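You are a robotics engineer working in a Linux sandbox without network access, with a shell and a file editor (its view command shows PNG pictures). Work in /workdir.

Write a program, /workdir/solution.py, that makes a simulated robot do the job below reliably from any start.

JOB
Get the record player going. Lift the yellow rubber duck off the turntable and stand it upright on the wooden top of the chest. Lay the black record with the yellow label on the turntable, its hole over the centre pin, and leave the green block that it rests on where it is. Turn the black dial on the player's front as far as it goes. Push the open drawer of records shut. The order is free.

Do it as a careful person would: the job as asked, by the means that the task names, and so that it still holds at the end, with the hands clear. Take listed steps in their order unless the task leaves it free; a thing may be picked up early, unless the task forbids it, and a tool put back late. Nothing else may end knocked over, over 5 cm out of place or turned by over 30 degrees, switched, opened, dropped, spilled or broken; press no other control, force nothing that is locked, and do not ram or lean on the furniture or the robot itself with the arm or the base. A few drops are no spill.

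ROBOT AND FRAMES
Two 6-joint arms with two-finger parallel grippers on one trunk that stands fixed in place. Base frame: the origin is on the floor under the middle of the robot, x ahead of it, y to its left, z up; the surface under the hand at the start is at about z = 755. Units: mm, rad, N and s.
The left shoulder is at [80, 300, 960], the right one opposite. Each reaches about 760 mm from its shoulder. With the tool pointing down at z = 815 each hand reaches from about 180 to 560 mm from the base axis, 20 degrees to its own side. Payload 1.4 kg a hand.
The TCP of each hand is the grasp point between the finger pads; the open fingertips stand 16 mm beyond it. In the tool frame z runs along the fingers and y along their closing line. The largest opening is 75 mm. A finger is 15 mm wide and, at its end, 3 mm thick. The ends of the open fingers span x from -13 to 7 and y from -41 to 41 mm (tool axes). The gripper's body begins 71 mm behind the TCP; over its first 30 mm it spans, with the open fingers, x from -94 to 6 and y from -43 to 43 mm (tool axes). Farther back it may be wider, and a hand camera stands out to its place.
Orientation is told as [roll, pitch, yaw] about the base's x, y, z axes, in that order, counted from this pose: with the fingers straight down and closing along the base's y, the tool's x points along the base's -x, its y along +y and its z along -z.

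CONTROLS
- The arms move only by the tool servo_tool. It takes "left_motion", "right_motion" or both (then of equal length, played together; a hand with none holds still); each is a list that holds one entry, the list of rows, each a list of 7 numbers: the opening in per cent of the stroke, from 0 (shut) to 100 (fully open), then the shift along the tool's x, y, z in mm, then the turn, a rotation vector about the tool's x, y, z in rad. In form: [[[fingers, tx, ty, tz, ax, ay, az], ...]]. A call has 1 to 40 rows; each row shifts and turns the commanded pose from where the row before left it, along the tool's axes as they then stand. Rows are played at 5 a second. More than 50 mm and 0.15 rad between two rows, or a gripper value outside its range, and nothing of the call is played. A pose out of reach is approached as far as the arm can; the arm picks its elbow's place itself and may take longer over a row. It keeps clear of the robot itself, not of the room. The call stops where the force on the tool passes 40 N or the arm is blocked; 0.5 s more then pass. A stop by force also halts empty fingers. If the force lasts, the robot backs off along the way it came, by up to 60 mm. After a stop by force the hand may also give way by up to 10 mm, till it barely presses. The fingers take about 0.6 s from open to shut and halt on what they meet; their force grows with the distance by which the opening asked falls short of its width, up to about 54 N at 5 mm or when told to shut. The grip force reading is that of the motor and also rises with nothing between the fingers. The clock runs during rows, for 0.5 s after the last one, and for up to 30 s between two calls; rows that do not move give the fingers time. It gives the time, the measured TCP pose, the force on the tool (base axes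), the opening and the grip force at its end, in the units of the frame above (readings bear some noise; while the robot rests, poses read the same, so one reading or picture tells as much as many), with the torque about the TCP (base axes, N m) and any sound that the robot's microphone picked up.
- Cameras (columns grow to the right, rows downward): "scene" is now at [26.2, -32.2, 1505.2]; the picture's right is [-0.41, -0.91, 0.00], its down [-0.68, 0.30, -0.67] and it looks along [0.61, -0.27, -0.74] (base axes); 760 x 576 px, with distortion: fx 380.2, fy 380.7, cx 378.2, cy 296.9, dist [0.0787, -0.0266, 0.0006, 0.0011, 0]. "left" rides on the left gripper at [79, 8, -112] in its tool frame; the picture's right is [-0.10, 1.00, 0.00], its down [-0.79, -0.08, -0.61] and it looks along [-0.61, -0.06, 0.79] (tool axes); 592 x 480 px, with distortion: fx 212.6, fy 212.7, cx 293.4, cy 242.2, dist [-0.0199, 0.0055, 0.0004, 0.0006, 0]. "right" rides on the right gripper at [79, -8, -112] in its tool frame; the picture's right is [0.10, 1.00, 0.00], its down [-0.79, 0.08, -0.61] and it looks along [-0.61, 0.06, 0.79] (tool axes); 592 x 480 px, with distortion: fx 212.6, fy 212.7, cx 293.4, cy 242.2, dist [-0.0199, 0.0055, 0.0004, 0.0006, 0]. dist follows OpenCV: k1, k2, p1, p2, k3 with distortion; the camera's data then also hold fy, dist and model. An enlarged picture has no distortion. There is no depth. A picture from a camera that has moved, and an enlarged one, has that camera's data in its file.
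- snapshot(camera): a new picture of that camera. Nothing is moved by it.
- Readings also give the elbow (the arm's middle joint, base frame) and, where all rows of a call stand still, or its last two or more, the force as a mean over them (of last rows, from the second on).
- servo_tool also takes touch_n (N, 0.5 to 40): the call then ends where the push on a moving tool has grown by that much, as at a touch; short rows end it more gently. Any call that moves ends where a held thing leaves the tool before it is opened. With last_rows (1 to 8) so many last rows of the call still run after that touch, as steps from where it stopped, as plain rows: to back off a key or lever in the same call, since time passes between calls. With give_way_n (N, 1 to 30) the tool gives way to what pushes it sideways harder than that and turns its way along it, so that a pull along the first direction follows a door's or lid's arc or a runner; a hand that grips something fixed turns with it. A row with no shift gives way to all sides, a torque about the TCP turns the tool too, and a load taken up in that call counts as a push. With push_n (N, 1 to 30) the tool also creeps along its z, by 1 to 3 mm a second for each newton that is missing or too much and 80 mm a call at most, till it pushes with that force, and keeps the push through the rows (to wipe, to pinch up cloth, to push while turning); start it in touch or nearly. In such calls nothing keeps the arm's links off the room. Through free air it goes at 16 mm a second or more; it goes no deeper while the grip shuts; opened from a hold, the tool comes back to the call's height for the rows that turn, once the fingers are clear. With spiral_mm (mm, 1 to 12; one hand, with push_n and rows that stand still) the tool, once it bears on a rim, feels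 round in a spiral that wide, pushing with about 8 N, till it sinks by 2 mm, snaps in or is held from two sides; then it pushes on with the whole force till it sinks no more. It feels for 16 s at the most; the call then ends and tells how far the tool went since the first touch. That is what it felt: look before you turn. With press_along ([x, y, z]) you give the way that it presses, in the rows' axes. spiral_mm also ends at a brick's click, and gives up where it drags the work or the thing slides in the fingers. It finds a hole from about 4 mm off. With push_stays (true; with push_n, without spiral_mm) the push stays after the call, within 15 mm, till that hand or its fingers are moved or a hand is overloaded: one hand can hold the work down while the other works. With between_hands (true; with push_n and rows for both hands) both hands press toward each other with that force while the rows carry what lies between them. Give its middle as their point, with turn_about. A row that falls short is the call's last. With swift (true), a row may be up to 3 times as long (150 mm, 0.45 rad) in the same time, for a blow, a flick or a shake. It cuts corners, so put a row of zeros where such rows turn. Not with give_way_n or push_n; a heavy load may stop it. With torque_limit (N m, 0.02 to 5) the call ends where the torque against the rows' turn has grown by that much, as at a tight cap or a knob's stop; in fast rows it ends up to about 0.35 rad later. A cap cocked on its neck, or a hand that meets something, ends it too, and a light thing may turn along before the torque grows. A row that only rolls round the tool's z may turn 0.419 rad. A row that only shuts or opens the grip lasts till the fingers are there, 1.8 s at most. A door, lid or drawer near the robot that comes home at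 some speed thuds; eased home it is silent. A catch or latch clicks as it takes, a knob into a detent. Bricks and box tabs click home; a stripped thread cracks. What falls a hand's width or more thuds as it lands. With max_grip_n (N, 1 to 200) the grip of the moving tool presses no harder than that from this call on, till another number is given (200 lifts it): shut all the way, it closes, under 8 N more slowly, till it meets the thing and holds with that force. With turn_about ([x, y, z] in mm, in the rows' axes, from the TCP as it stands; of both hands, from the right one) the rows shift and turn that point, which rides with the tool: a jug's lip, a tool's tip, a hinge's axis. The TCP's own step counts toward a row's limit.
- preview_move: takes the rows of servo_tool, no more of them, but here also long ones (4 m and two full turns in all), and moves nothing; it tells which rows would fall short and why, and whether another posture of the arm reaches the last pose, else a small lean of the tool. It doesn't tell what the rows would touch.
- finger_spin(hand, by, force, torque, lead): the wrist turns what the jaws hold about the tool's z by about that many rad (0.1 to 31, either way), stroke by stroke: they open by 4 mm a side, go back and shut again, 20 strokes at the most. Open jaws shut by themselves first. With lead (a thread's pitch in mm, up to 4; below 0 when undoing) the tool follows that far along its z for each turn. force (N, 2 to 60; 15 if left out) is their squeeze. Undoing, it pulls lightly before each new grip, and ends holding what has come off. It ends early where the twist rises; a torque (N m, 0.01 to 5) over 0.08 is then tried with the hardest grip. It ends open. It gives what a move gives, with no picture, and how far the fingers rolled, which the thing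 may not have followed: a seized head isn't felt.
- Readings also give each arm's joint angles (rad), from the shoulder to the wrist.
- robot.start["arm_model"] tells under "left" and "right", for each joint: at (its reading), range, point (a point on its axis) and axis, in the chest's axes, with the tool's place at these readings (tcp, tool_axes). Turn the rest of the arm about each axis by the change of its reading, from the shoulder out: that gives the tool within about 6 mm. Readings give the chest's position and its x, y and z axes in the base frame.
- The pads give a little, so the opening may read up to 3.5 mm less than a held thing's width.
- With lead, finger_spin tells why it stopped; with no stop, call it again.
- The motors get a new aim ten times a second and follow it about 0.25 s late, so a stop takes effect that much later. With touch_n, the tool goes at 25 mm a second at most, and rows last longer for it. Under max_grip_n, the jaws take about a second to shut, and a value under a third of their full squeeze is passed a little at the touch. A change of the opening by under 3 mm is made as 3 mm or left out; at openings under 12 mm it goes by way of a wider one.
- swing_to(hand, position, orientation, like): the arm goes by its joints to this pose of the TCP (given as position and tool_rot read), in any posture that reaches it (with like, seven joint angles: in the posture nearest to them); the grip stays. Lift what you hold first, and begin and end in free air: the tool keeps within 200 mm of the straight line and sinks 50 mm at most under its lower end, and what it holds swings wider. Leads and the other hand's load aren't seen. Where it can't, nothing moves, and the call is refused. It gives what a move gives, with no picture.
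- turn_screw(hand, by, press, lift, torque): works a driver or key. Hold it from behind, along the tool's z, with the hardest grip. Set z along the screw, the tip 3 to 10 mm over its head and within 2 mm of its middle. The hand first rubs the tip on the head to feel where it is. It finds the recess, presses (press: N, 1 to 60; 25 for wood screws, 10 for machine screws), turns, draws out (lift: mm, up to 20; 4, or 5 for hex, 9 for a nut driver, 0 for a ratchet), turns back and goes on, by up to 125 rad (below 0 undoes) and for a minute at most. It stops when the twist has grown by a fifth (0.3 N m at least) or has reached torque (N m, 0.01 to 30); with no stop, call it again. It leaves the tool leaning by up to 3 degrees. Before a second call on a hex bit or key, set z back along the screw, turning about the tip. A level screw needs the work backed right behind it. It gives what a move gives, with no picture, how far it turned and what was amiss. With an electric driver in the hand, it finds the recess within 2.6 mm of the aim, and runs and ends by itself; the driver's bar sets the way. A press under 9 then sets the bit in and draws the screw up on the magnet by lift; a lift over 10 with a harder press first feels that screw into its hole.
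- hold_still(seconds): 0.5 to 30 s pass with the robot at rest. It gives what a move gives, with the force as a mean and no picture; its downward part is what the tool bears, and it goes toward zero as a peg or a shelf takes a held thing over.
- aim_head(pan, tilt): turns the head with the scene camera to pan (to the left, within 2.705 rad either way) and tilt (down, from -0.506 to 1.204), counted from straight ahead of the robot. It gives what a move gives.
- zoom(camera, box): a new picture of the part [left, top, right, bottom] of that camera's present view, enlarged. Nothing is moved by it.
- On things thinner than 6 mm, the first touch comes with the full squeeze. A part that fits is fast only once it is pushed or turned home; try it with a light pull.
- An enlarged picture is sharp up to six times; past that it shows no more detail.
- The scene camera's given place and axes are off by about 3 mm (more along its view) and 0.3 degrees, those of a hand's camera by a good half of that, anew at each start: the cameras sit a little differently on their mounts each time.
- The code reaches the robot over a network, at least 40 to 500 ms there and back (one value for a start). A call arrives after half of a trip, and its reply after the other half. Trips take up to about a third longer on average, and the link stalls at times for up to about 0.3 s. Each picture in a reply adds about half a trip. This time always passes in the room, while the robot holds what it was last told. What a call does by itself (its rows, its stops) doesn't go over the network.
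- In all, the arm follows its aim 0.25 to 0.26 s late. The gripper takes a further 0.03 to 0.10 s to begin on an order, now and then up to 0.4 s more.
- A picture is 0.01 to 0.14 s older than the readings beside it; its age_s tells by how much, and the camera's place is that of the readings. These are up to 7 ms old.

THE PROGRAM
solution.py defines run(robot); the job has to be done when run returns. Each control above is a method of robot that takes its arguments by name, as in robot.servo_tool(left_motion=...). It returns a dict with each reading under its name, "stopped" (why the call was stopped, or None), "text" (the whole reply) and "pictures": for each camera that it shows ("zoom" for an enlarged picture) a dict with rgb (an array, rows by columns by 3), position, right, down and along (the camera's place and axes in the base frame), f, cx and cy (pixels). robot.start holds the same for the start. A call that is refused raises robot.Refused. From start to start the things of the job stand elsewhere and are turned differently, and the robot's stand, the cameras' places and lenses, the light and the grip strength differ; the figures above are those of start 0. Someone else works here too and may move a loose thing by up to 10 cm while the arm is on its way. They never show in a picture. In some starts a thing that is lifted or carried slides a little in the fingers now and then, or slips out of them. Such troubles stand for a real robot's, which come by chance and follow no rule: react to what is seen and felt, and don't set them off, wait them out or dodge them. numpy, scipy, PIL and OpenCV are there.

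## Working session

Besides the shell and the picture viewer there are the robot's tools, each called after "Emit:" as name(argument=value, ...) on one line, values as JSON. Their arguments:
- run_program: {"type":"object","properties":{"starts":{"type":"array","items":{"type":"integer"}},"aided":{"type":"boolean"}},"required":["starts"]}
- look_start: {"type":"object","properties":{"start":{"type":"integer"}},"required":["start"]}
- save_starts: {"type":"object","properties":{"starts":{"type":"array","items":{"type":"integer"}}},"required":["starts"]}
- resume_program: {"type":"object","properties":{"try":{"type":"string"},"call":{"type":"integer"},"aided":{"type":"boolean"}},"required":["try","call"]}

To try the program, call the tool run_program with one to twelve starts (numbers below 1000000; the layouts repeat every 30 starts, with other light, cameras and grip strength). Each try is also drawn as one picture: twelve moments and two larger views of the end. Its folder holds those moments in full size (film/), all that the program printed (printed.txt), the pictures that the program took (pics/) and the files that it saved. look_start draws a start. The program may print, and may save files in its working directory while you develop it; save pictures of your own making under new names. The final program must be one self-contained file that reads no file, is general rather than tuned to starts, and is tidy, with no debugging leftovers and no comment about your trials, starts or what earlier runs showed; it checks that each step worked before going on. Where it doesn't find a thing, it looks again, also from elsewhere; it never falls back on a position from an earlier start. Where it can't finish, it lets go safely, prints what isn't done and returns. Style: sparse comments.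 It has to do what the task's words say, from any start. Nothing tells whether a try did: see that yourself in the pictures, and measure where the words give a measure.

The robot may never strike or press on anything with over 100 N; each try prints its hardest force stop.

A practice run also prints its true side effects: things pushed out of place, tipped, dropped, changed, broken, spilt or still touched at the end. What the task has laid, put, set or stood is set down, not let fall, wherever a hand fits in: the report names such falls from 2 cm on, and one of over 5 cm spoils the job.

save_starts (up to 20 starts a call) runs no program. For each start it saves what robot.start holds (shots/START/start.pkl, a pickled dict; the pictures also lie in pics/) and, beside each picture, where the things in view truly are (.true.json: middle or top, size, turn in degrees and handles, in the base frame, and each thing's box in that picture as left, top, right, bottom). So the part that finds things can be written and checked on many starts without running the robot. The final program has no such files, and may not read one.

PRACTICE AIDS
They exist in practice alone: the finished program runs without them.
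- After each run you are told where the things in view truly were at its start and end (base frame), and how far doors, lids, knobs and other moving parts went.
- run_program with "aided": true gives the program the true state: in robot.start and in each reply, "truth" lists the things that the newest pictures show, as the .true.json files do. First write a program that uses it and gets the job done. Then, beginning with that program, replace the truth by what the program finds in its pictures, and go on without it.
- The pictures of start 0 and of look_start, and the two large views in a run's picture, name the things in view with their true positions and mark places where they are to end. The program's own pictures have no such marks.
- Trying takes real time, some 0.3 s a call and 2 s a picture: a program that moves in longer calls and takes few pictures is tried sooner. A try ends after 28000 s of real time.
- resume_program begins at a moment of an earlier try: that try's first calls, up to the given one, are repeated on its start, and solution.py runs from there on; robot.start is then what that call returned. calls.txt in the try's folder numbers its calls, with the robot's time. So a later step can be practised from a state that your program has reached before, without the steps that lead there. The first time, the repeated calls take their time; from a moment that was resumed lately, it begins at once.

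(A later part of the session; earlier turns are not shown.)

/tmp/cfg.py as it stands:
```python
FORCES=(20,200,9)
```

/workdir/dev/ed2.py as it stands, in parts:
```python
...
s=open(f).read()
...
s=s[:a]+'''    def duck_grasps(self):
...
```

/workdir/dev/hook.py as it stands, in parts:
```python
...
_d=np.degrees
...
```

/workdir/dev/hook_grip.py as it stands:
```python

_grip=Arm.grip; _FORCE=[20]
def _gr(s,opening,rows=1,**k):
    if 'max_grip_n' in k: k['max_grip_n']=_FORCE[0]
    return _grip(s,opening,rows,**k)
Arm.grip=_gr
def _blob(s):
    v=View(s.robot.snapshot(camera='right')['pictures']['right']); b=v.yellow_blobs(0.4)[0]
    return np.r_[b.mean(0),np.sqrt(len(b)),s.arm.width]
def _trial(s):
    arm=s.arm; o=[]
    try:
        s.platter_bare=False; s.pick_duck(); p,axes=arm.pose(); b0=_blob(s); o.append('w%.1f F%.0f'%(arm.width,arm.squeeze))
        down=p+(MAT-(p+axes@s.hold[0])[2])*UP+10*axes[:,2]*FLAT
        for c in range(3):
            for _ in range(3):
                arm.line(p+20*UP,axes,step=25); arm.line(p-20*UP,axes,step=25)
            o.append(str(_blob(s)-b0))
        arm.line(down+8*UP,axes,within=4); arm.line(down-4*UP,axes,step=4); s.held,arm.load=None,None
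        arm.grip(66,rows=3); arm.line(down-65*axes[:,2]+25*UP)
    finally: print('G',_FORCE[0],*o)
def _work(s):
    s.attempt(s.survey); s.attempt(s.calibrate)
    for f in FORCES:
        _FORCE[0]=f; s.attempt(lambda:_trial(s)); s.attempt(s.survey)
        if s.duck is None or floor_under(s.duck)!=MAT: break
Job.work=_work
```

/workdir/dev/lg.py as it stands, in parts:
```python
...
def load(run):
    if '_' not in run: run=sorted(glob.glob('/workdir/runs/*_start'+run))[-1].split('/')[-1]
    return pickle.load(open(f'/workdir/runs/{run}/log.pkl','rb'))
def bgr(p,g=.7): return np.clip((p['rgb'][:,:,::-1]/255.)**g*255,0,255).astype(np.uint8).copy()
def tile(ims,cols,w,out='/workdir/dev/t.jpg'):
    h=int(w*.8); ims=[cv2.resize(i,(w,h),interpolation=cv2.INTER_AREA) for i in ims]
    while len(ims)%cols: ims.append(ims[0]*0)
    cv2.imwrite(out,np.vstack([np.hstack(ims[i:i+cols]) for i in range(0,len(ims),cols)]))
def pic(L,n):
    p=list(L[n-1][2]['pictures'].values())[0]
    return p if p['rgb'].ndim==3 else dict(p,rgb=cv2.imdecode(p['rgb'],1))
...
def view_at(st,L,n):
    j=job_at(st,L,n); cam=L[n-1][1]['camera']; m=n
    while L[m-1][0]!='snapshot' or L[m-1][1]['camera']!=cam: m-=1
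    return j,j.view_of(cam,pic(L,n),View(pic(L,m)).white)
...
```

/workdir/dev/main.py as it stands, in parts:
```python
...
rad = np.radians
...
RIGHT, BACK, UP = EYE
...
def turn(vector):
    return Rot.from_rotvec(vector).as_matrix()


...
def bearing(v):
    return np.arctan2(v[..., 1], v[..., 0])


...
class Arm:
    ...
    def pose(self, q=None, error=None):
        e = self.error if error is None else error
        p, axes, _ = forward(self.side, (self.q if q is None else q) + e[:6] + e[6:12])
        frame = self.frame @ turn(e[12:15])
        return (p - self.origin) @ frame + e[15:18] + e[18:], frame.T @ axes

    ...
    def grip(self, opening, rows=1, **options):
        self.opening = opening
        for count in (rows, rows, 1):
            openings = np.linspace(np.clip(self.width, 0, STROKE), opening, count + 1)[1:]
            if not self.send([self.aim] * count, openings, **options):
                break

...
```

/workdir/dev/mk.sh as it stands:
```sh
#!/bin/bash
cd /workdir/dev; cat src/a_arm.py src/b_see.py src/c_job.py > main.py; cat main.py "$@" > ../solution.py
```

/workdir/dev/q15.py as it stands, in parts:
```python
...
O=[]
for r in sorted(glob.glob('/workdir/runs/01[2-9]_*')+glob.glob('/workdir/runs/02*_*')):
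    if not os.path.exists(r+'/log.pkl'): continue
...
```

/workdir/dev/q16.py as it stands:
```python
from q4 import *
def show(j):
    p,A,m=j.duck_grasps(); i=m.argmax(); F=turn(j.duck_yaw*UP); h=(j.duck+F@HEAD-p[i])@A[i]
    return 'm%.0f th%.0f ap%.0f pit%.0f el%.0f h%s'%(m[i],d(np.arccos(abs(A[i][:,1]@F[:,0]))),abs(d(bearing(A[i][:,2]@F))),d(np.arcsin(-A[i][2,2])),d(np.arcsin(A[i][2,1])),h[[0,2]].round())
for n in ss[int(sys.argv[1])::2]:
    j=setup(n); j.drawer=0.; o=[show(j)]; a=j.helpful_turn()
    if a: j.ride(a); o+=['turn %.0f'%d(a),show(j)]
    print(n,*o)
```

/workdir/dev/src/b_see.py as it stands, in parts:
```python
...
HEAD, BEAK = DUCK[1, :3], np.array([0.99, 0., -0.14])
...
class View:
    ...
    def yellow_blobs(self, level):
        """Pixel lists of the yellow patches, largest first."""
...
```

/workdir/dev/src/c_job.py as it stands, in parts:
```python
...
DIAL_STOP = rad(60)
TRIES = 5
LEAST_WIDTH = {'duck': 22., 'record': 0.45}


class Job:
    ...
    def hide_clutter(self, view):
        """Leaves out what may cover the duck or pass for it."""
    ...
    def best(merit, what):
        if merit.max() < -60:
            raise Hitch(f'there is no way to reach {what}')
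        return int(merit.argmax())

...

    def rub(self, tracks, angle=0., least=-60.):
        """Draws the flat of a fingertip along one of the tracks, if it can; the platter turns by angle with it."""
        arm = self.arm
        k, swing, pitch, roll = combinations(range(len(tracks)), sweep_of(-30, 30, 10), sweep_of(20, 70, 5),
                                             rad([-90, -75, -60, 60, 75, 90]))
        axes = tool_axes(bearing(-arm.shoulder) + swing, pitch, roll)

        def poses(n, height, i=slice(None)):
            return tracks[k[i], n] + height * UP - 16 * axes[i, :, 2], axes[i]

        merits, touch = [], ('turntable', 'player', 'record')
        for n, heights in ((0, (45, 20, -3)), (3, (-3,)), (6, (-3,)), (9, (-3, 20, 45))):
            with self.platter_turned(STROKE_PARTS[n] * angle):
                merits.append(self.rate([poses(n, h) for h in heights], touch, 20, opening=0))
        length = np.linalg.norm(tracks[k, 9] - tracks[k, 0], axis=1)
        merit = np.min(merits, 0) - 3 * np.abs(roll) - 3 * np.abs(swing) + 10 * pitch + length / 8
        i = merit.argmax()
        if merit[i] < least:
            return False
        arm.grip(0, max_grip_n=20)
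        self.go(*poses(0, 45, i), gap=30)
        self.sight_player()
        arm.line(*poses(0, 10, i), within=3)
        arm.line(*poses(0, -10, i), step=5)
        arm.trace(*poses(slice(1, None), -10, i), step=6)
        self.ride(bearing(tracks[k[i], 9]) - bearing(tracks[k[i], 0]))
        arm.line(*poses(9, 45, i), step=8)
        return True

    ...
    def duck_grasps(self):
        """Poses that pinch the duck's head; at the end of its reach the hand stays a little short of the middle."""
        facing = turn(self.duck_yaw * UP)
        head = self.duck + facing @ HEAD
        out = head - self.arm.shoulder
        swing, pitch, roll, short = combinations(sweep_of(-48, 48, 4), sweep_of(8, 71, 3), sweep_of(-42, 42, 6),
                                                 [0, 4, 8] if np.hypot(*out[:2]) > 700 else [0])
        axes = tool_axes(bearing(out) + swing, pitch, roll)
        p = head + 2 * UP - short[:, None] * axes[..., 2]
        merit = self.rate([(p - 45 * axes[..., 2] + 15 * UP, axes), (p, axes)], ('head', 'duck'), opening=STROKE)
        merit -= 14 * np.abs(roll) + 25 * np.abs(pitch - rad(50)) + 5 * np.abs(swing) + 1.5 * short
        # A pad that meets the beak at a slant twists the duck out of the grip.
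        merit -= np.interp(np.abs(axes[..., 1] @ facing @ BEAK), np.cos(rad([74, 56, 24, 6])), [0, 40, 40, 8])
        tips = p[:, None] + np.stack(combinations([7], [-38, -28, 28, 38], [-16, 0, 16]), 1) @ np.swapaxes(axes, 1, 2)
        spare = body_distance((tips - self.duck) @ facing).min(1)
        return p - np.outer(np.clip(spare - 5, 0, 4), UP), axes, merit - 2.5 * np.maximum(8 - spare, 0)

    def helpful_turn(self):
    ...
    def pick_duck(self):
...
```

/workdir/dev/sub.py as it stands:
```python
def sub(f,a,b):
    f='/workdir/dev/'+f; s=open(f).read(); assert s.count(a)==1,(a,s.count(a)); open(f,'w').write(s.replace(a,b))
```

```bash
cd /workdir/dev; python - <<'E'
from sub import sub
C='src/c_job.py'
sub(C,'''        # A pad that meets the beak at a slant twists the duck out of the grip.
        merit -= np.interp(np.abs(axes[..., 1] @ facing @ BEAK), np.cos(rad([74, 56, 24, 6])), [0, 40, 40, 8])
''','')
sub(C,'''        return p - np.outer(np.clip(spare - 5, 0, 4), UP), axes, merit - 2.5 * np.maximum(8 - spare, 0)
''','''        merit -= 2.5 * np.maximum(8 - spare, 0)
        # A pad that meets the beak at a slant twists the duck out of the grip.
        firm = np.interp(np.abs(axes[..., 1] @ facing @ BEAK), np.cos(rad([74, 56, 24, 6])), [1, 0.45, 0.45, 0.88])
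        return p - np.outer(np.clip(spare - 5, 0, 4), UP), axes, LEAST_MERIT + firm * (merit - LEAST_MERIT)
''')
sub(C,'''TRIES = 5
''','''TRIES = 5
LEAST_MERIT = -60.
''')
sub(C,"if merit.max() < -60:","if merit.max() < LEAST_MERIT:")
sub(C,"least=-60.","least=LEAST_MERIT")
sub('hook_grip.py',"s.pick_duck(); p,axes=arm.pose();","s.pick_duck(); p,axes=arm.pose(); y=axes[:,1]@turn(s.duck_yaw*UP); y*=np.sign(y[0]); o.append('az%.0f el%.0f'%(_d(bearing(y)),_d(y[2])));")
sub('hook_grip.py',"yellow_blobs(0.4)","yellow_blobs(0.55)")
E
echo "FORCES=(20,20,200)" > /tmp/cfg.py; ./mk.sh hook.py /tmp/cfg.py hook_grip.py; python q16.py 0 > /tmp/a0 & python q16.py 1 > /tmp/a1; wait; sort -n /tmp/a0 /tmp/a1 | grep -E "^(2|3|10|15|17|18|22) "
```

```text
2 m16 th15 ap106 pit50 el15 h[-0. -0.]
3 m-12 th15 ap106 pit17 el-6 h[-1. -0.]
10 m15 th14 ap98 pit41 el-13 h[-1. -1.]
15 m15 th14 ap101 pit41 el-13 h[-1. -0.]
17 m-43 th50 ap38 pit17 el6 h[-1.  8.]
18 m15 th15 ap108 pit50 el15 h[-0. -0.]
22 m0 th12 ap102 pit29 el-10 h[-1. -0.]
```

Emit:
run_program(starts=[2,3,10,15,17,22], aided=true)

```text
start 2: the program ran to its end; ended at 203 s after 145 calls; force stops 0; side effects: none; picture: runs/022_start2/film.png
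truly, at the start (base frame, mm): rubber duck middle [534.0, -541.0, 882.0], turned -135.0 degrees; music chest top top [283.0, -642.0, 760.0], turned -175.0 degrees; valse record middle [162.0, -535.0, 820.0], turned -85.0 degrees; turntable top [506.0, -562.0, 843.0], turned -175.0 degrees; record player dial middle [348.0, -431.0, 799.0], turned to 0.0 degrees (shut 0.0, open 60.0); records drawer middle [487.0, -505.0, 631.0], slid to 70.0 (shut 0.0, open 299.0); block of soap middle [162.0, -535.0, 789.0], turned -85.0 degrees; tone arm middle [355.0, -607.0, 874.0], turned to -13.8 degrees (shut -14.0, open 0.0); tone arm pivot middle [360.0, -661.0, 858.0], turned to -0.0 degrees (shut 0.0, open 36.0); record player cord middle [345.0, -788.0, 776.0]; record player plug middle [303.0, -857.0, 859.0], turned -175.0 degrees; cards drawer middle [63.0, -615.0, 631.0], slid to 0.0 (shut 0.0, open 299.0); record player middle [466.0, -566.0, 802.0], turned -175.0 degrees; turntable middle [506.0, -562.0, 838.0], turned to 0.0 degrees (shut 0.0, open 360.0); tango record middle [387.0, -465.0, 595.0], turned -77.0 degrees; candle snuffer middle [440.0, 324.0, 477.0], turned 100.0 degrees
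truly, at the end (base frame, mm): rubber duck middle [548.0, -543.0, 881.0], turned -139.0 degrees; music chest top top [283.0, -642.0, 760.0], turned -175.0 degrees; valse record middle [162.0, -535.0, 820.0], turned -85.0 degrees; turntable top [506.0, -562.0, 843.0], turned 160.0 degrees; record player dial middle [348.0, -431.0, 799.0], turned to 0.0 degrees (shut 0.0, open 60.0); records drawer middle [487.0, -505.0, 631.0], slid to 70.0 (shut 0.0, open 299.0)
truly, parts that move: record player dial turns from 0 (shut) to 60 (open) degrees: 0 at the start, 0 to 0 on the way, 0 at the end; records drawer slides from 0 (shut) to 299 (open) mm: 70 at the start, 70 to 70 on the way, 70 at the end; tone arm turns from -14 (shut) to 0 (open) degrees: -13.8 at the start, -13.8 to -13.7 on the way, -13.7 at the end; tone arm pivot turns from 0 (shut) to 36 (open) degrees: -0 at the start, -0 to -0 on the way, 0 at the end; cards drawer slides from 0 (shut) to 299 (open) mm: 0 at the start, 0 to 0 on the way, 0 at the end; turntable turns from 0 (shut) to 360 (open) degrees: 0 at the start, -0.1 to 25.4 on the way, 25.4 at the end; maps drawer slides from 0 (shut) to 299 (open) mm: 0 at the start, 0 to 0 on the way, 0 at the end; candles drawer slides from 0 (shut) to 299 (open) mm: 0 at the start, 0 to 0 on the way, 0 at the end
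G 20 az2 el-13 w46.2 F16 [-23.5  53.   -1.4   0. ] [-24.7  53.6  -0.3  -0.3] [-3.7  0.5  1.6 -0.3]
G 20 az0 el-15 w46.2 F16 [-3.3  0.8  2.3 -0.6] [-3.7  0.5  1.1 -0.6] [-6.1  1.   2.2 -1. ]
G 200 az5 el-15 w45.9 F59 [-0.4  0.8  0.7  0. ] [-0.7 -0.1 -0.7  0. ] [-0.3 -0.6 -2.1  0. ]
Not done: the drawer is not shut; the duck is not stood on the chest; the record is not on the pin; the dial is not at its stop.

start 3: the program ran to its end; ended at 270 s after 141 calls; force stops 0; side effects: rubber duck tipped; rubber duck is still touched; picture: runs/022_start3/film.png
truly, at the start (base frame, mm): rubber duck middle [720.0, -21.0, 881.0], turned 114.0 degrees; music chest top top [649.0, -214.0, 759.0], turned -132.0 degrees; valse record middle [488.0, -216.0, 820.0], turned -42.0 degrees; turntable top [762.0, -5.0, 843.0], turned -132.0 degrees; record player dial middle [556.0, -14.0, 799.0], turned to 0.0 degrees (shut 0.0, open 60.0); records drawer middle [709.0, 24.0, 631.0], slid to 70.0 (shut 0.0, open 299.0); block of soap middle [488.0, -216.0, 789.0], turned -42.0 degrees; cards drawer middle [469.0, -342.0, 631.0], slid to 0.0 (shut 0.0, open 299.0); tone arm middle [680.0, -141.0, 874.0], turned to -13.6 degrees (shut -14.0, open 0.0); tone arm pivot middle [720.0, -177.0, 858.0], turned to 0.0 degrees (shut 0.0, open 36.0); record player cord middle [794.0, -280.0, 776.0]; record player plug middle [809.0, -360.0, 859.0], turned -132.0 degrees; maps drawer middle [469.0, -342.0, 479.0], slid to 0.0 (shut 0.0, open 299.0); record player middle [735.0, -35.0, 802.0], turned -132.0 degrees
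truly, at the end (base frame, mm): rubber duck middle [386.0, -413.0, 905.0], turned -90.0 degrees; music chest top top [649.0, -214.0, 759.0], turned -132.0 degrees; valse record middle [488.0, -216.0, 820.0], turned -42.0 degrees; turntable top [762.0, -5.0, 843.0], turned -126.0 degrees; record player dial middle [556.0, -14.0, 799.0], turned to 0.0 degrees (shut 0.0, open 60.0); records drawer middle [709.0, 24.0, 631.0], slid to 70.0 (shut 0.0, open 299.0); block of soap middle [488.0, -216.0, 789.0], turned -42.0 degrees; cards drawer middle [469.0, -342.0, 631.0], slid to 0.0 (shut 0.0, open 299.0); tone arm middle [680.0, -141.0, 874.0], turned to -13.7 degrees (shut -14.0, open 0.0); tone arm pivot middle [720.0, -177.0, 858.0], turned to 0.0 degrees (shut 0.0, open 36.0); maps drawer middle [469.0, -342.0, 479.0], slid to 0.0 (shut 0.0, open 299.0); record player plug middle [809.0, -360.0, 859.0], turned -132.0 degrees
truly, parts that move: record player dial turns from 0 (shut) to 60 (open) degrees: 0 at the start, 0 to 0 on the way, 0 at the end; records drawer slides from 0 (shut) to 299 (open) mm: 70 at the start, 70 to 70 on the way, 70 at the end; cards drawer slides from 0 (shut) to 299 (open) mm: 0 at the start, 0 to 0 on the way, 0 at the end; tone arm turns from -14 (shut) to 0 (open) degrees: -13.6 at the start, -13.7 to -13.6 on the way, -13.7 at the end; tone arm pivot turns from 0 (shut) to 36 (open) degrees: 0 at the start, 0 to 0 on the way, 0 at the end; maps drawer slides from 0 (shut) to 299 (open) mm: 0 at the start, 0 to 0 on the way, 0 at the end; turntable turns from 0 (shut) to 360 (open) degrees: 0 at the start, -6.2 to 0 on the way, -6.2 at the end
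G 20 az-15 el-6 w47.7 F16 [ 1.2 -0.   2.5  0. ] [-1.3  0.6 -0.4  0. ] [-4.   1.6 -0.7  0. ]
G 20 az-15 el-6 w47.7 F16 [-0.5  1.3 -1.8  0. ] [ 0.1  1.1 -0.7  0. ] [ 2.1  0.7 -3.3  0. ]
G 200 az-19 el-7 w47.4 F55 [-3.   0.2 -1.   0. ]
Hitch: list index out of range.
Not done: the drawer is not shut; the duck is not stood on the chest; the record is not on the pin; the dial is not at its stop.

start 10: the program ran to its end; ended at 186 s after 140 calls; force stops 0; side effects: none; picture: runs/022_start10/film.png
truly, at the start (base frame, mm): rubber duck middle [567.0, 104.0, 885.0], turned 138.0 degrees; music chest top top [687.0, -111.0, 763.0], turned -84.0 degrees; valse record middle [581.0, -233.0, 824.0], turned 6.0 degrees; turntable top [604.0, 112.0, 847.0], turned -84.0 degrees; record player dial middle [475.0, -48.0, 803.0], turned to 0.0 degrees (shut 0.0, open 60.0); records drawer middle [547.0, 91.0, 635.0], slid to 70.0 (shut 0.0, open 299.0); block of soap middle [581.0, -233.0, 793.0], turned 6.0 degrees; turntable middle [604.0, 112.0, 842.0], turned to 0.0 degrees (shut 0.0, open 360.0); record player middle [608.0, 72.0, 806.0], turned -84.0 degrees; gavotte record middle [487.0, 180.0, 599.0], turned 108.0 degrees; tone arm middle [651.0, -39.0, 878.0], turned to -13.6 degrees (shut -14.0, open 0.0); cards drawer middle [663.0, -330.0, 635.0], slid to 0.0 (shut 0.0, open 299.0); tone arm pivot middle [705.0, -33.0, 862.0], turned to 0.0 degrees (shut 0.0, open 36.0); tango record middle [508.0, -9.0, 599.0], turned 14.0 degrees
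truly, at the end (base frame, mm): rubber duck middle [572.0, 94.0, 885.0], turned 137.0 degrees; music chest top top [687.0, -111.0, 763.0], turned -84.0 degrees; valse record middle [581.0, -233.0, 824.0], turned 6.0 degrees; turntable top [604.0, 112.0, 847.0], turned -78.0 degrees; record player dial middle [475.0, -48.0, 803.0], turned to 0.0 degrees (shut 0.0, open 60.0); records drawer middle [547.0, 91.0, 635.0], slid to 70.0 (shut 0.0, open 299.0); block of soap middle [581.0, -233.0, 793.0], turned 6.0 degrees; tone arm middle [651.0, -39.0, 878.0], turned to -13.7 degrees (shut -14.0, open 0.0); tone arm pivot middle [705.0, -33.0, 862.0], turned to 0.0 degrees (shut 0.0, open 36.0); cards drawer middle [663.0, -330.0, 635.0], slid to 0.0 (shut 0.0, open 299.0); record player middle [608.0, 72.0, 806.0], turned -84.0 degrees; turntable middle [604.0, 112.0, 842.0], turned to -5.9 degrees (shut 0.0, open 360.0); record player cord middle [832.0, -46.0, 780.0]; record player plug middle [901.0, -87.0, 863.0], turned -84.0 degrees
truly, parts that move: record player dial turns from 0 (shut) to 60 (open) degrees: 0 at the start, 0 to 0 on the way, 0 at the end; records drawer slides from 0 (shut) to 299 (open) mm: 70 at the start, 70 to 70 on the way, 70 at the end; turntable turns from 0 (shut) to 360 (open) degrees: 0 at the start, -5.9 to 0 on the way, -5.9 at the end; tone arm turns from -14 (shut) to 0 (open) degrees: -13.6 at the start, -13.7 to -13.6 on the way, -13.7 at the end; cards drawer slides from 0 (shut) to 299 (open) mm: 0 at the start, 0 to 0 on the way, 0 at the end; tone arm pivot turns from 0 (shut) to 36 (open) degrees: 0 at the start, 0 to 0 on the way, 0 at the end; turntable turns from 0 (shut) to 360 (open) degrees: 0 at the start, -5.9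 to 0 on the way, -5.9 at the end; candles drawer slides from 0 (shut) to 299 (open) mm: 0 at the start, 0 to 0 on the way, 0 at the end
G 20 az-4 el-13 w46.7 F16 [-1.2 -8.7  4.8  0. ] [-0.9 -8.4  4.5  0. ] [ 1.4 -9.2  3.6 -0.6]
G 20 az-3 el-13 w46.4 F17 [-0.5 -5.3  2.9  0. ] [-0.3 -4.3  2.2  0. ] [-0.4 -4.8  3.1  0. ]
G 200 az-4 el-13 w46.4 F56 [-1.3 -7.3  3.3  0. ] [-1.  -7.   3.6  0. ] [-1.3 -7.2  3.   0. ]
Not done: the drawer is not shut; the duck is not stood on the chest; the record is not on the pin; the dial is not at its stop.

start 15: the program ran to its end; ended at 195 s after 118 calls; force stops 0; side effects: none; picture: runs/022_start15/film.png
truly, at the start (base frame, mm): rubber duck middle [542.0, -570.0, 877.0], turned 65.0 degrees; music chest top top [282.0, -658.0, 755.0], turned -174.0 degrees; valse record middle [161.0, -551.0, 816.0], turned -84.0 degrees; turntable top [505.0, -577.0, 839.0], turned -174.0 degrees; record player dial middle [346.0, -447.0, 795.0], turned to 0.0 degrees (shut 0.0, open 60.0); records drawer middle [485.0, -520.0, 626.0], slid to 70.0 (shut 0.0, open 299.0); block of soap middle [161.0, -551.0, 785.0], turned -84.0 degrees; tone arm middle [353.0, -623.0, 869.0], turned to -13.8 degrees (shut -14.0, open 0.0); tone arm pivot middle [359.0, -677.0, 854.0], turned to -0.0 degrees (shut 0.0, open 36.0); record player cord middle [345.0, -803.0, 772.0]; record player plug middle [303.0, -873.0, 855.0], turned -174.0 degrees; cards drawer middle [62.0, -632.0, 626.0], slid to 0.0 (shut 0.0, open 299.0); record player middle [465.0, -581.0, 797.0], turned -174.0 degrees; turntable middle [505.0, -577.0, 833.0], turned to 0.0 degrees (shut 0.0, open 360.0); tango record middle [386.0, -480.0, 590.0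], turned -76.0 degrees; candle snuffer middle [436.0, 309.0, 472.0], turned 101.0 degrees
truly, at the end (base frame, mm): rubber duck middle [538.0, -590.0, 876.0], turned 80.0 degrees; music chest top top [282.0, -658.0, 755.0], turned -174.0 degrees; valse record middle [161.0, -551.0, 816.0], turned -84.0 degrees; turntable top [505.0, -577.0, 839.0], turned -179.0 degrees; record player dial middle [346.0, -447.0, 795.0], turned to 0.0 degrees (shut 0.0, open 60.0); records drawer middle [485.0, -520.0, 626.0], slid to 70.0 (shut 0.0, open 299.0)
truly, parts that move: record player dial turns from 0 (shut) to 60 (open) degrees: 0 at the start, 0 to 0 on the way, 0 at the end; records drawer slides from 0 (shut) to 299 (open) mm: 70 at the start, 70 to 70 on the way, 70 at the end; tone arm turns from -14 (shut) to 0 (open) degrees: -13.8 at the start, -13.8 to -13.7 on the way, -13.7 at the end; tone arm pivot turns from 0 (shut) to 36 (open) degrees: -0 at the start, -0 to -0 on the way, 0 at the end; cards drawer slides from 0 (shut) to 299 (open) mm: 0 at the start, 0 to 0 on the way, 0 at the end; turntable turns from 0 (shut) to 360 (open) degrees: 0 at the start, 0 to 4.8 on the way, 4.8 at the end; maps drawer slides from 0 (shut) to 299 (open) mm: 0 at the start, 0 to 0 on the way, 0 at the end; candles drawer slides from 0 (shut) to 299 (open) mm: 0 at the start, 0 to 0 on the way, 0 at the end
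G 20 az-3 el-13 w46.8 F17 [ 2.5  1.9 -2.5 -0.8] [ 3.1  2.3 -0.7 -0.8] [ 2.5  1.6 -1.4 -0.8]
G 20 az-7 el-13 w46.8 F17 [ 7.   3.5 -6.8  0. ] [-2.8  1.7 -7.4  0. ] [ 5.5  3.1 -7.5  0. ]
G 200 az-4 el-14 w37.8 F0
Hitch: the hand has lost its load.
Not done: the drawer is not shut; the duck is not stood on the chest; the record is not on the pin; the dial is not at its stop.

start 17: the program ran to its end; ended at 253 s after 159 calls; force stops 0; side effects: none; picture: runs/022_start17/film.png
truly, at the start (base frame, mm): rubber duck middle [753.0, -29.0, 879.0], turned 56.0 degrees; music chest top top [682.0, -243.0, 757.0], turned -130.0 degrees; valse record middle [521.0, -250.0, 818.0], turned -40.0 degrees; turntable top [787.0, -30.0, 841.0], turned -130.0 degrees; record player dial middle [582.0, -46.0, 797.0], turned to 0.0 degrees (shut 0.0, open 60.0); records drawer middle [733.0, -2.0, 628.0], slid to 70.0 (shut 0.0, open 299.0); block of soap middle [521.0, -250.0, 787.0], turned -40.0 degrees; cards drawer middle [506.0, -377.0, 628.0], slid to 0.0 (shut 0.0, open 299.0); tone arm middle [710.0, -168.0, 871.0], turned to -13.6 degrees (shut -14.0, open 0.0); tone arm pivot middle [751.0, -203.0, 856.0], turned to 0.0 degrees (shut 0.0, open 36.0); maps drawer middle [506.0, -377.0, 476.0], slid to 0.0 (shut 0.0, open 299.0); record player cord middle [829.0, -304.0, 774.0]; record player middle [761.0, -61.0, 799.0], turned -130.0 degrees
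truly, at the end (base frame, mm): rubber duck middle [732.0, -21.0, 878.0], turned 28.0 degrees; music chest top top [682.0, -243.0, 757.0], turned -130.0 degrees; valse record middle [521.0, -250.0, 818.0], turned -40.0 degrees; turntable top [787.0, -30.0, 841.0], turned -158.0 degrees; record player dial middle [582.0, -46.0, 797.0], turned to 0.0 degrees (shut 0.0, open 60.0); records drawer middle [733.0, -2.0, 628.0], slid to 70.0 (shut 0.0, open 299.0); tone arm middle [710.0, -168.0, 871.0], turned to -13.7 degrees (shut -14.0, open 0.0); tone arm pivot middle [751.0, -203.0, 856.0], turned to 0.0 degrees (shut 0.0, open 36.0); block of soap middle [521.0, -250.0, 787.0], turned -40.0 degrees
truly, parts that move: record player dial turns from 0 (shut) to 60 (open) degrees: 0 at the start, 0 to 0 on the way, 0 at the end; records drawer slides from 0 (shut) to 299 (open) mm: 70 at the start, 70 to 70 on the way, 70 at the end; cards drawer slides from 0 (shut) to 299 (open) mm: 0 at the start, 0 to 0 on the way, 0 at the end; tone arm turns from -14 (shut) to 0 (open) degrees: -13.6 at the start, -13.7 to -13.6 on the way, -13.7 at the end; tone arm pivot turns from 0 (shut) to 36 (open) degrees: 0 at the start, 0 to 0 on the way, 0 at the end; maps drawer slides from 0 (shut) to 299 (open) mm: 0 at the start, 0 to 0 on the way, 0 at the end; turntable turns from 0 (shut) to 360 (open) degrees: -0 at the start, -0 to 27.5 on the way, 27.5 at the end
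G 20 az48 el5 w45.8 F17 [-5.5  3.1  1.8  0. ] [-5.6  3.3 -1.9  0. ] [-4.   9.6 -2.1 -3.9]
G 20 az70 el6 w42.1 F17 [-8.   7.4  2.3  0. ] [-7.2  9.6  2.5  0. ] [-8.5 10.6  1.3  0. ]
G 200 az74 el0 w42.1 F58 [-6.6  8.1 -4.6  0. ] [-8.9  8.  -0.6  0. ] [-11.1   9.5   2.2   0. ]
Not done: the drawer is not shut; the duck is not stood on the chest; the record is not on the pin; the dial is not at its stop.

start 22: the program ran to its end; ended at 104 s after 54 calls; force stops 0; side effects: none; picture: runs/022_start22/film.png
truly, at the start (base frame, mm): rubber duck middle [736.0, -123.0, 881.0], turned 138.0 degrees; music chest top top [639.0, -277.0, 759.0], turned -136.0 degrees; valse record middle [478.0, -267.0, 820.0], turned -46.0 degrees; turntable top [765.0, -76.0, 843.0], turned -136.0 degrees; record player dial middle [560.0, -71.0, 799.0], turned to 0.0 degrees (shut 0.0, open 60.0); records drawer middle [714.0, -43.0, 631.0], slid to 70.0 (shut 0.0, open 299.0); block of soap middle [478.0, -267.0, 789.0], turned -46.0 degrees; cards drawer middle [450.0, -392.0, 631.0], slid to 0.0 (shut 0.0, open 299.0); tone arm middle [674.0, -205.0, 874.0], turned to -13.6 degrees (shut -14.0, open 0.0); tone arm pivot middle [712.0, -244.0, 858.0], turned to 0.0 degrees (shut 0.0, open 36.0); record player cord middle [778.0, -353.0, 776.0]; record player middle [736.0, -104.0, 802.0], turned -136.0 degrees; record player plug middle [788.0, -433.0, 859.0], turned -136.0 degrees; maps drawer middle [450.0, -392.0, 479.0], slid to 0.0 (shut 0.0, open 299.0); tango record middle [612.0, -73.0, 595.0], turned -38.0 degrees; turntable middle [765.0, -76.0, 838.0], turned to -0.0 degrees (shut 0.0, open 360.0)
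truly, at the end (base frame, mm): rubber duck middle [736.0, -123.0, 881.0], turned 138.0 degrees; music chest top top [639.0, -277.0, 759.0], turned -136.0 degrees; valse record middle [478.0, -267.0, 820.0], turned -46.0 degrees; turntable top [765.0, -76.0, 843.0], turned -136.0 degrees; record player dial middle [560.0, -71.0, 799.0], turned to 0.0 degrees (shut 0.0, open 60.0); records drawer middle [714.0, -43.0, 631.0], slid to 70.0 (shut 0.0, open 299.0); block of soap middle [478.0, -267.0, 789.0], turned -46.0 degrees; cards drawer middle [450.0, -392.0, 631.0], slid to 0.0 (shut 0.0, open 299.0)
truly, parts that move: record player dial turns from 0 (shut) to 60 (open) degrees: 0 at the start, 0 to 0 on the way, 0 at the end; records drawer slides from 0 (shut) to 299 (open) mm: 70 at the start, 70 to 70 on the way, 70 at the end; cards drawer slides from 0 (shut) to 299 (open) mm: 0 at the start, 0 to 0 on the way, 0 at the end; tone arm turns from -14 (shut) to 0 (open) degrees: -13.6 at the start, -13.6 to -13.6 on the way, -13.6 at the end; tone arm pivot turns from 0 (shut) to 36 (open) degrees: 0 at the start, 0 to 0 on the way, 0 at the end; maps drawer slides from 0 (shut) to 299 (open) mm: 0 at the start, 0 to 0 on the way, 0 at the end; turntable turns from 0 (shut) to 360 (open) degrees: -0 at the start, -0 to -0 on the way, -0 at the end
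G 20
Hitch: the duck is not where it was.
Not done: the drawer is not shut; the duck is not stood on the chest; the record is not on the pin; the dial is not at its stop.
```

```bash
cd /workdir; grep -v -E "^(fit_label|find_label)" runs/022_start22/dev.txt | cut -c1-190 | sed -n 1,75p
```

```text
 TRUE duck [ 54  14 122] y-86 t0 TRUE record [340 -60  61] y90 t0 TRUE dial 0 TRUE drawer 70 TRUE soap [340 -60  30] y90 t0 TRUE arm -14 TRUE pivot 0
  #2 snapshot scene locate_player<_run_module_as_m 
  #3 t7 park<survey<attempt<_work 8 p [ 546.3 -135.1  135.9] F [-4  5  0] T [1 2 2] w 75.1 0 q [-25  30 190 120 157   0]  
  #4 snapshot scene scan<survey<attempt<_work 
  #5 zoom scene scan<survey<attempt<_work 
fit_player 275/320 [ 0.2  0.  -0.1] [ 2.1 -0.8  1.2] strain 1 
  #6 zoom scene spot_record<spot_things<scan<s 
find_duck 0.60 [51.9 15.1 84.4] 257 
  #7 zoom scene spot_duck<spot_things<scan<sur 
fit_duck 0.64 [54.  13.7 84.5] 266 
  #8 zoom scene scan<survey<attempt<_work 
drawer_gap 70.5 
  #9 t12 park<survey<attempt<_work 12 p [712.3 -93.1 201.9] F [-1  5  2] T [-5 -2 -7] w 75.1 0 q [-100   -1  190  120  157   -1]  
  #10 snapshot scene scan<survey<attempt<_work 
  #11 zoom scene scan<survey<attempt<_work 
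fit_player 275/320 [ 0.  0. -0.] [ 0.  -0.1  0. ] strain 0 
find_duck 0.57 [51.5 14.6 84.4] 257 
  #12 zoom scene spot_duck<spot_things<scan<sur 
fit_duck 0.62 [53.7 13.9 84.5] 266 
  #13 zoom scene scan<survey<attempt<_work 
drawer_gap 70.5 
  #14 t16 park<survey<attempt<_work 8 p [ 860.2 -186.9  199.6] F [-1 -1  0] T [1 2 6] w 75.1 0 q [-175    0  190  120  157    0]  
  #15 snapshot scene scan<survey<attempt<_work 
  #16 zoom scene scan<survey<attempt<_work 
fit_player 276/322 [0. 0. 0.] [-0. -0.  0.] strain 0 
find_duck 0.58 [51.8 15.  84.3] 256 
  #17 zoom scene spot_duck<spot_things<scan<sur 
fit_duck 0.63 [53.9 14.  84.5] 265 
  #18 zoom scene scan<survey<attempt<_work 
drawer_gap 70.5 
  #19 t25 overview<survey<attempt<_work 34 p [180.9 -83.1 246.4] F [ 6 -3 -3] T [-7 -2  3] w 75.1 0 q [ 27  46 135  46 145  -9]  
  #20 snapshot right sight_player<overview<survey<a 
fit_player 141/179 [-1.6  2.3  1.8] [1.7 3.6 1. ] strain 3 
learn [ -1   2   1  21  48 -13   0   0   0   0   1   0  -1   1   1] [-7.1 -5.  -0.5 -0.2 -0.2 -0. ] 
find_duck 0.73 [53.2 14.  85.4] 273 
  #21 zoom right spot_duck<spot_things<survey<a 
fit_duck 0.82 [53.3 13.3 86.3] 277 
survey duck [53.3 13.3 86.3] 277 record [340.  -59.   60.5] n [ 0.1 -0. ] drawer 70.5 [4.8s]
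  #22 t31 overview<calibrate<attempt<_wo 20 p [ 103.8 -242.5  136.5] F [-6  0  0] T [-11  -2   5] w 75.1 0 q [  90  104  111   39  257 -115]  
  #23 snapshot right sight_player<overview<calibrat 
fit_player 206/244 [-0.5 -0.3 -0.1] [ 1.3  0.5 -5. ] strain 2 
learn [  4  -3   0  29  56 -11   1  -1  -1  -1   2  -1  -1  -2   0] [-9.3 -2.8  0.3 -0.6  0.1  0.7] 
  #24 t37 overview<calibrate<attempt<_wo 27 p [300.   35.8 221. ] F [ 1 -6 -2] T [ 9 -5 -9] w 75.1 0 q [-30  65 127  60  48 -35]  
  #25 snapshot right sight_player<overview<calibrat 
fit_player 118/149 [1.  0.4 0.1] [1.4 1.3 0.6] strain 1 
learn [ 6 -3  0 37 57 -5  0  1  1  2  0  3 -1 -3 -1] [-10.6  -1.4   0.9  -0.5  -0.1  -0.2] 
  #26 t44 overview<calibrate<attempt<_wo 29 p [ 107.  -242.5  134. ] F [7 2 1] T [-8  6 -1] w 75.1 0 q [  90  104  112   40  257 -114]  
  #27 snapshot right sight_player<overview<calibrat 
fit_player 206/243 [-0.2 -0.1 -0.1] [ 1.1  1.1 -2.7] strain 1 
learn [ 7 -4 -1 39 60 -6  1 -1 -1  0  2 -1 -1 -4 -1] [-11.4  -1.5   1.3  -0.6  -0.1   0.7] 
helpful_turn 0 [18.7s]
  #28 t64 grip<_gr<pick_duck<_trial<<lam 1 p [ 105.6 -243.4  139. ] F [2 1 1] T [-7  1  3] w 75.1 0 q [  90  104  112   40  257 -114]  
best the duck 1
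  #29 t70 go<reach_for_duck<pick_duck<_t 22 p [122.2  -6.1 206.3] F [-8  6  1] T [ 6 -4 -6] w 75.1 0 q [ 12  75 118  19 102 -50]  
go [120.7  -6.4 210.2] az 176 pitch 29 yz -10.5 
  #30 snapshot right sight_player<sight_duck<reach_ 
fit_player 90/121 [ 0.3  0.2 -0.1] [1.  1.4 3.3] strain 1 
learn [ 8 -4  0 39 60 -5  1  1  1  1 -1  1  0 -5 -1] [-11.7  -1.2   0.9  -0.6  -0.3  -0.9] 
fit_duck 0.79 [54.1 13.  85.7] 277 
best the duck 0
  #31 t73 line<reach_for_duck<pick_duck< 3 p [ 95.5  -6.7 174.5] F [11 -7 -1] T [ 3 -6 10] w 75.1 0 q [ 15  87 109  16 105 -49]  
  #32 snapshot right sight_player<sight_duck<reach_ 
fit_player 59/78 [-0.  -0.   0.2] [-1.  -1.5 -0.6] strain 1 
learn [ 7 -4 -1 40 60 -5  0  1  1  1  0  1  0 -5 -1] [-11.7  -1.1   0.9  -0.2   0.2  -0.6] 
fit_duck 0.62 [54.6 12.3 85.4] 282 
find_duck 0.43 [59.3 12.1 84.9] 287 
G 20
Hitch: the duck is not where it was.
  #33 t77 park<survey<attempt<_work 12 p [222.5 -74.9 457.5] F [-4  2  4] T [  3 -13   3] w 75.1 0 q [ 25   0 159   1 157   0]  
  #34 snapshot scene scan<survey<attempt<_work 
  #35 zoom scene scan<survey<attempt<_work 
fit_player 275/321 [ 0.  0. -0.] [0. 0. 0.] strain 0 
  #36 zoom scene spot_record<spot_things<scan<s 
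find_duck 0.59 [51.7 15.5 84.4] 257 
  #37 zoom scene spot_duck<spot_things<scan<sur 
```

```bash
cd /workdir/dev; cat > q18.py <<'E'
from lg import *
st,L=load(sys.argv[1]); ims=[]
ns=[int(a) for a in sys.argv[2:]]
for n in ns:
    j,v=view_at(st,L,n); j.hide_clutter(v); print(n,v.white)
    im=bgr(pic(L,n),1); ims.append(im)
    y=cv2.applyColorMap(np.clip(v.yellow*300,0,255).astype(np.uint8),cv2.COLORMAP_JET); y[v.free<.5]//=2; ims.append(y)
tile(ims[::2]+ims[1::2],len(ns),520)
E
python q18.py 022_start22 7 30 32
```

```text
7 [1.1 1.  0.9]
30 [1. 1. 1.]
32 [1. 1. 1.]
```

View /workdir/dev/t.jpg

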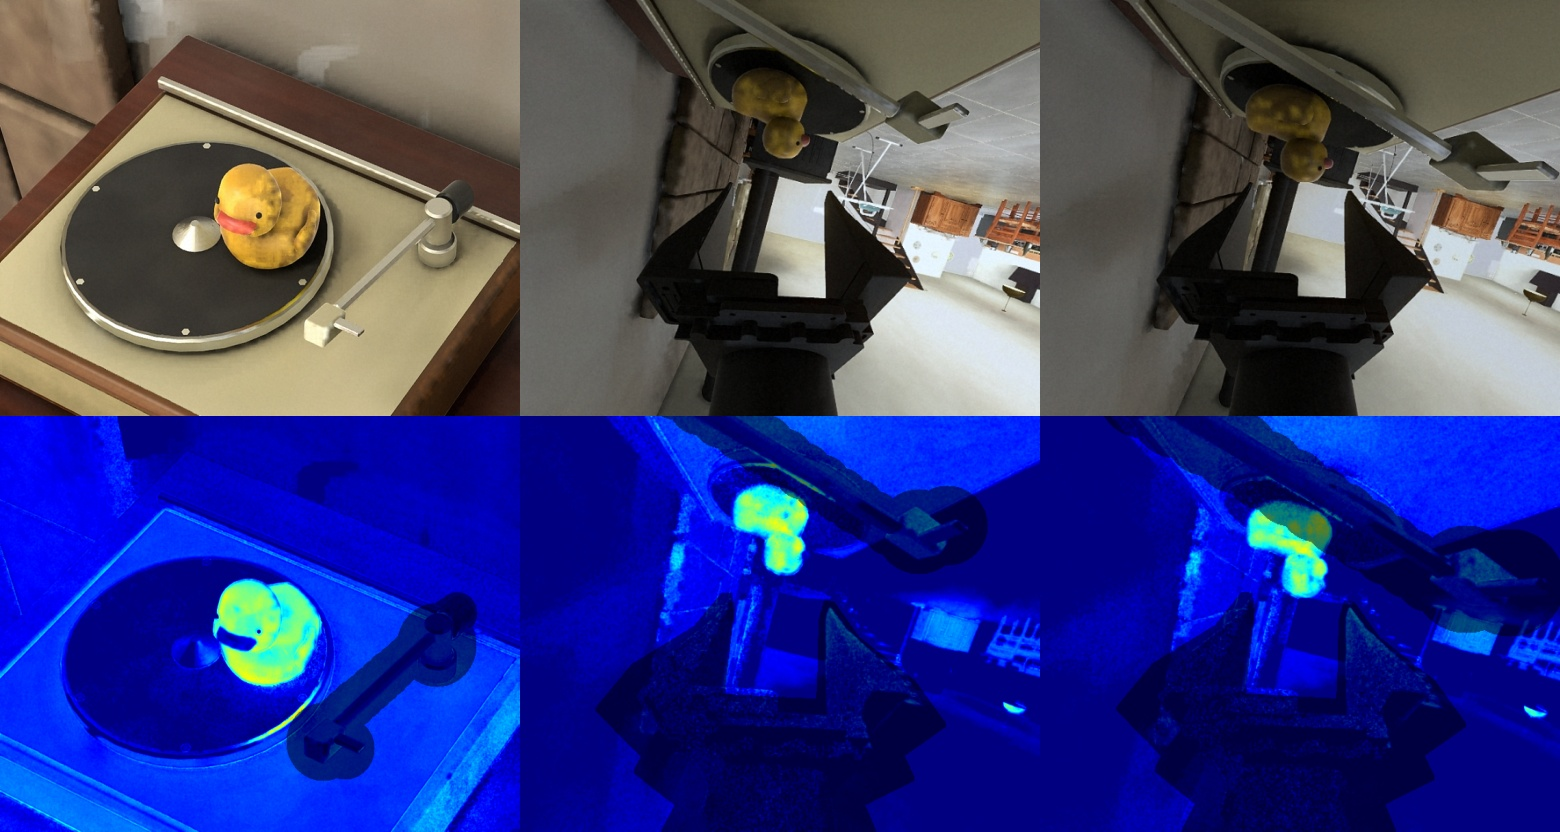

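```bash
cd /workdir/dev; cat > q19.py <<'E'
from lg import *
import os
ims=[]
for r in sorted(glob.glob('/workdir/runs/02*_*'))+sorted(glob.glob('/workdir/runs/0[01]*_start22'))+sorted(glob.glob('/workdir/runs/0[01]*_start52')):
    if not os.path.exists(r+'/log.pkl'): continue
    st,L=load(r.split('/')[-1])
    n=[n for n,l in enumerate(L,1) if l[0]=='zoom'][0]
    im=bgr(pic(L,n),1); cv2.putText(im,r.split('/')[-1],(10,60),0,2,(255,255,255),4); ims.append(im)
im=cv2.imread('/workdir/shots/22/pics/000_scene.png'); ims.append(im[120:360,200:500])
ims.append(bgr(load('022_start22')[0]['pictures']['scene'],1)[120:360,200:500])
tile(ims,7,225)
E
python q19.py
```

```text
(no output)
```

View /workdir/dev/t.jpg

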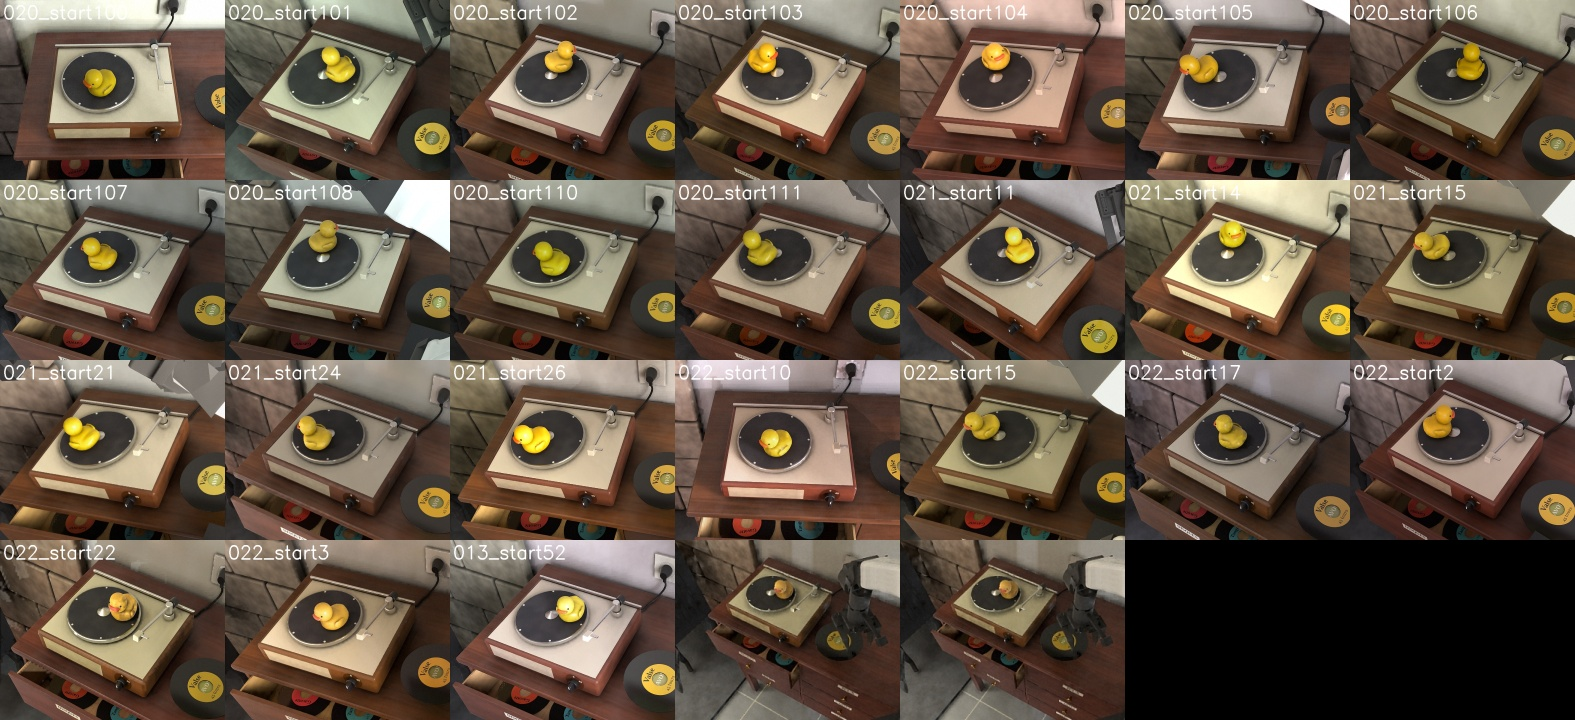

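Emit:
save_starts(starts=[1000,1001,1002,1003,1004,1005,1006,1007,1008,1010,1011,1012,1013,1014,1015,1016,1017,1018,1019,1020])

```text
shots/1000: start.pkl, pics/000_scene.true.json, pics/000_right.true.json, pics/000_left.true.json
shots/1001: start.pkl, pics/000_scene.true.json, pics/000_right.true.json, pics/000_left.true.json
shots/1002: start.pkl, pics/000_scene.true.json, pics/000_right.true.json, pics/000_left.true.json
shots/1003: start.pkl, pics/000_scene.true.json, pics/000_right.true.json, pics/000_left.true.json
shots/1004: start.pkl, pics/000_scene.true.json, pics/000_right.true.json, pics/000_left.true.json
shots/1005: start.pkl, pics/000_scene.true.json, pics/000_right.true.json, pics/000_left.true.json
shots/1006: start.pkl, pics/000_scene.true.json, pics/000_right.true.json, pics/000_left.true.json
shots/1007: start.pkl, pics/000_scene.true.json, pics/000_right.true.json, pics/000_left.true.json
shots/1008: start.pkl, pics/000_scene.true.json, pics/000_right.true.json, pics/000_left.true.json
shots/1010: start.pkl, pics/000_scene.true.json, pics/000_right.true.json, pics/000_left.true.json
shots/1011: start.pkl, pics/000_scene.true.json, pics/000_right.true.json, pics/000_left.true.json
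shots/1012: start.pkl, pics/000_scene.true.json, pics/000_right.true.json, pics/000_left.true.json
shots/1013: start.pkl, pics/000_scene.true.json, pics/000_right.true.json, pics/000_left.true.json
shots/1014: start.pkl, pics/000_scene.true.json, pics/000_right.true.json, pics/000_left.true.json
shots/1015: start.pkl, pics/000_scene.true.json, pics/000_right.true.json, pics/000_left.true.json
shots/1016: start.pkl, pics/000_scene.true.json, pics/000_right.true.json, pics/000_left.true.json
shots/1017: start.pkl, pics/000_scene.true.json, pics/000_right.true.json, pics/000_left.true.json
shots/1018: start.pkl, pics/000_scene.true.json, pics/000_right.true.json, pics/000_left.true.json
shots/1019: start.pkl, pics/000_scene.true.json, pics/000_right.true.json, pics/000_left.true.json
shots/1020: start.pkl, pics/000_scene.true.json, pics/000_right.true.json, pics/000_left.true.json
```

```bash
cd /workdir/dev; cat truth.py; cat q10.py | head -30; df -h /workdir | tail -1
```

```text
import json,pickle,os,numpy as np
def truth(s):
    T={}
    for c in ('left','right','scene'):
        for t in json.load(open(f'/workdir/shots/{s}/pics/000_{c}.true.json'))['things']: T.setdefault(t['name'],{}).update(t)
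    return T
def start(s): return pickle.load(open(f'/workdir/shots/{s}/start.pkl','rb'))
ss=sorted(int(x) for x in os.listdir('/workdir/shots'))
def frame(T):
    # origin: under the turntable centre on chest top; u to the right seen from the front; v into the chest
    a=np.array(T['records drawer']['axis']); 
    d=np.array(T['record player dial']['handles'][0]); r=np.array(T['valse record']['centre']); h=np.array(T['records drawer']['handles'][0])
    yaw=np.radians(T['block of soap']['yaw'])
    v=np.array([np.cos(yaw),np.sin(yaw),0]); u=np.array([v[1],-v[0],0])
    o=d+u*(-144.5)+v*155.; o[2]=d[2]-40
    return o,u,v
if __name__=='__main__':
  for s in ss:
    T=truth(s); o,u,v=frame(T)
    f=lambda p: np.round([(np.array(p)-o)@u,(np.array(p)-o)@v,p[2]-o[2]]).astype(int).tolist()
    out=[s]
    for n,k in (('music chest top','top'),('record player','centre'),('turntable','top'),('rubber duck','centre'),('valse record','centre'),('tone arm pivot','centre')):
        out.append(f(T[n][k]) if k in T.get(n,{}) else None)
    out.append(f(T['records drawer']['handles'][0]))
    out.append(('RS',f([60,-300,960]),'LS',f([60,300,960])))
    print(*out)
LAY={('music chest top','top'):(230,58,0),('record player','centre'):(40,0,42.4),('valse record','centre'):(340,-60,61),('tone arm pivot','centre'):(155,85,99),('record player dial','centre'):(145,-145.7,40),('records drawer','handles'):(14,-250.6,-124.2),('turntable','top'):(0,0,84)}
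def fit_frame(T,skip=()):
    A=[];B=[]
    for (n,k),v in LAY.items():
        if k in T.get(n,{}) and n not in skip and (n!='records drawer' or T[n]['now']==70): A.append(np.array(v)); B.append(np.ravel(T[n][k]))
    A=np.array(A);B=np.array(B); a=A-A.mean(0); b=B-B.mean(0)
    th=np.arctan2((a[:,0]*b[:,1]-a[:,1]*b[:,0]).sum(),(a[:,:2]*b[:,:2]).sum())
    R=np.array([[np.cos(th),-np.sin(th),0],[np.sin(th),np.cos(th),0],[0,0,1]])
    return B.mean(0)-R@A.mean(0),R
def loadpic(f):
    import cv2
    p=json.load(open(f[:-4]+'.json')); p={k:(np.array(v) if isinstance(v,list) else v) for k,v in p.items()}
    p['rgb']=cv2.imread(f)[:,:,::-1].copy(); return p
from q4 import *
for n in [int(a) for a in sys.argv[1:]] or ss:
    j=setup(n); j.duck=np.array([335,140,0.]); a=j.arm
    side,bias,h,o,A=j.plan_record(); out=''
    for p in (o,o+45*unit((j.record-o)*FLAT)):
        q=a.solve(p,A)[0]; C,R,T=a.balls(q,opening=50)
        out+=' '+str(np.round(q*100).astype(int))+' '.join('%s %.0f(%d)'%(k[:4],(dd-R)[~T].min(),np.argmin(dd-R+1000*T)-len(R)) for k,dd in j.distances(C).items() if (dd-R)[~T].min()<25)
    print(n,'side %.0f bias %.0f az %.0f pitch %.0f'%(d(side),d(bias),d(h),d(np.arcsin(-A[2,2]))),out)
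/dev/vda        252G  7.6G   74G  10% /
```

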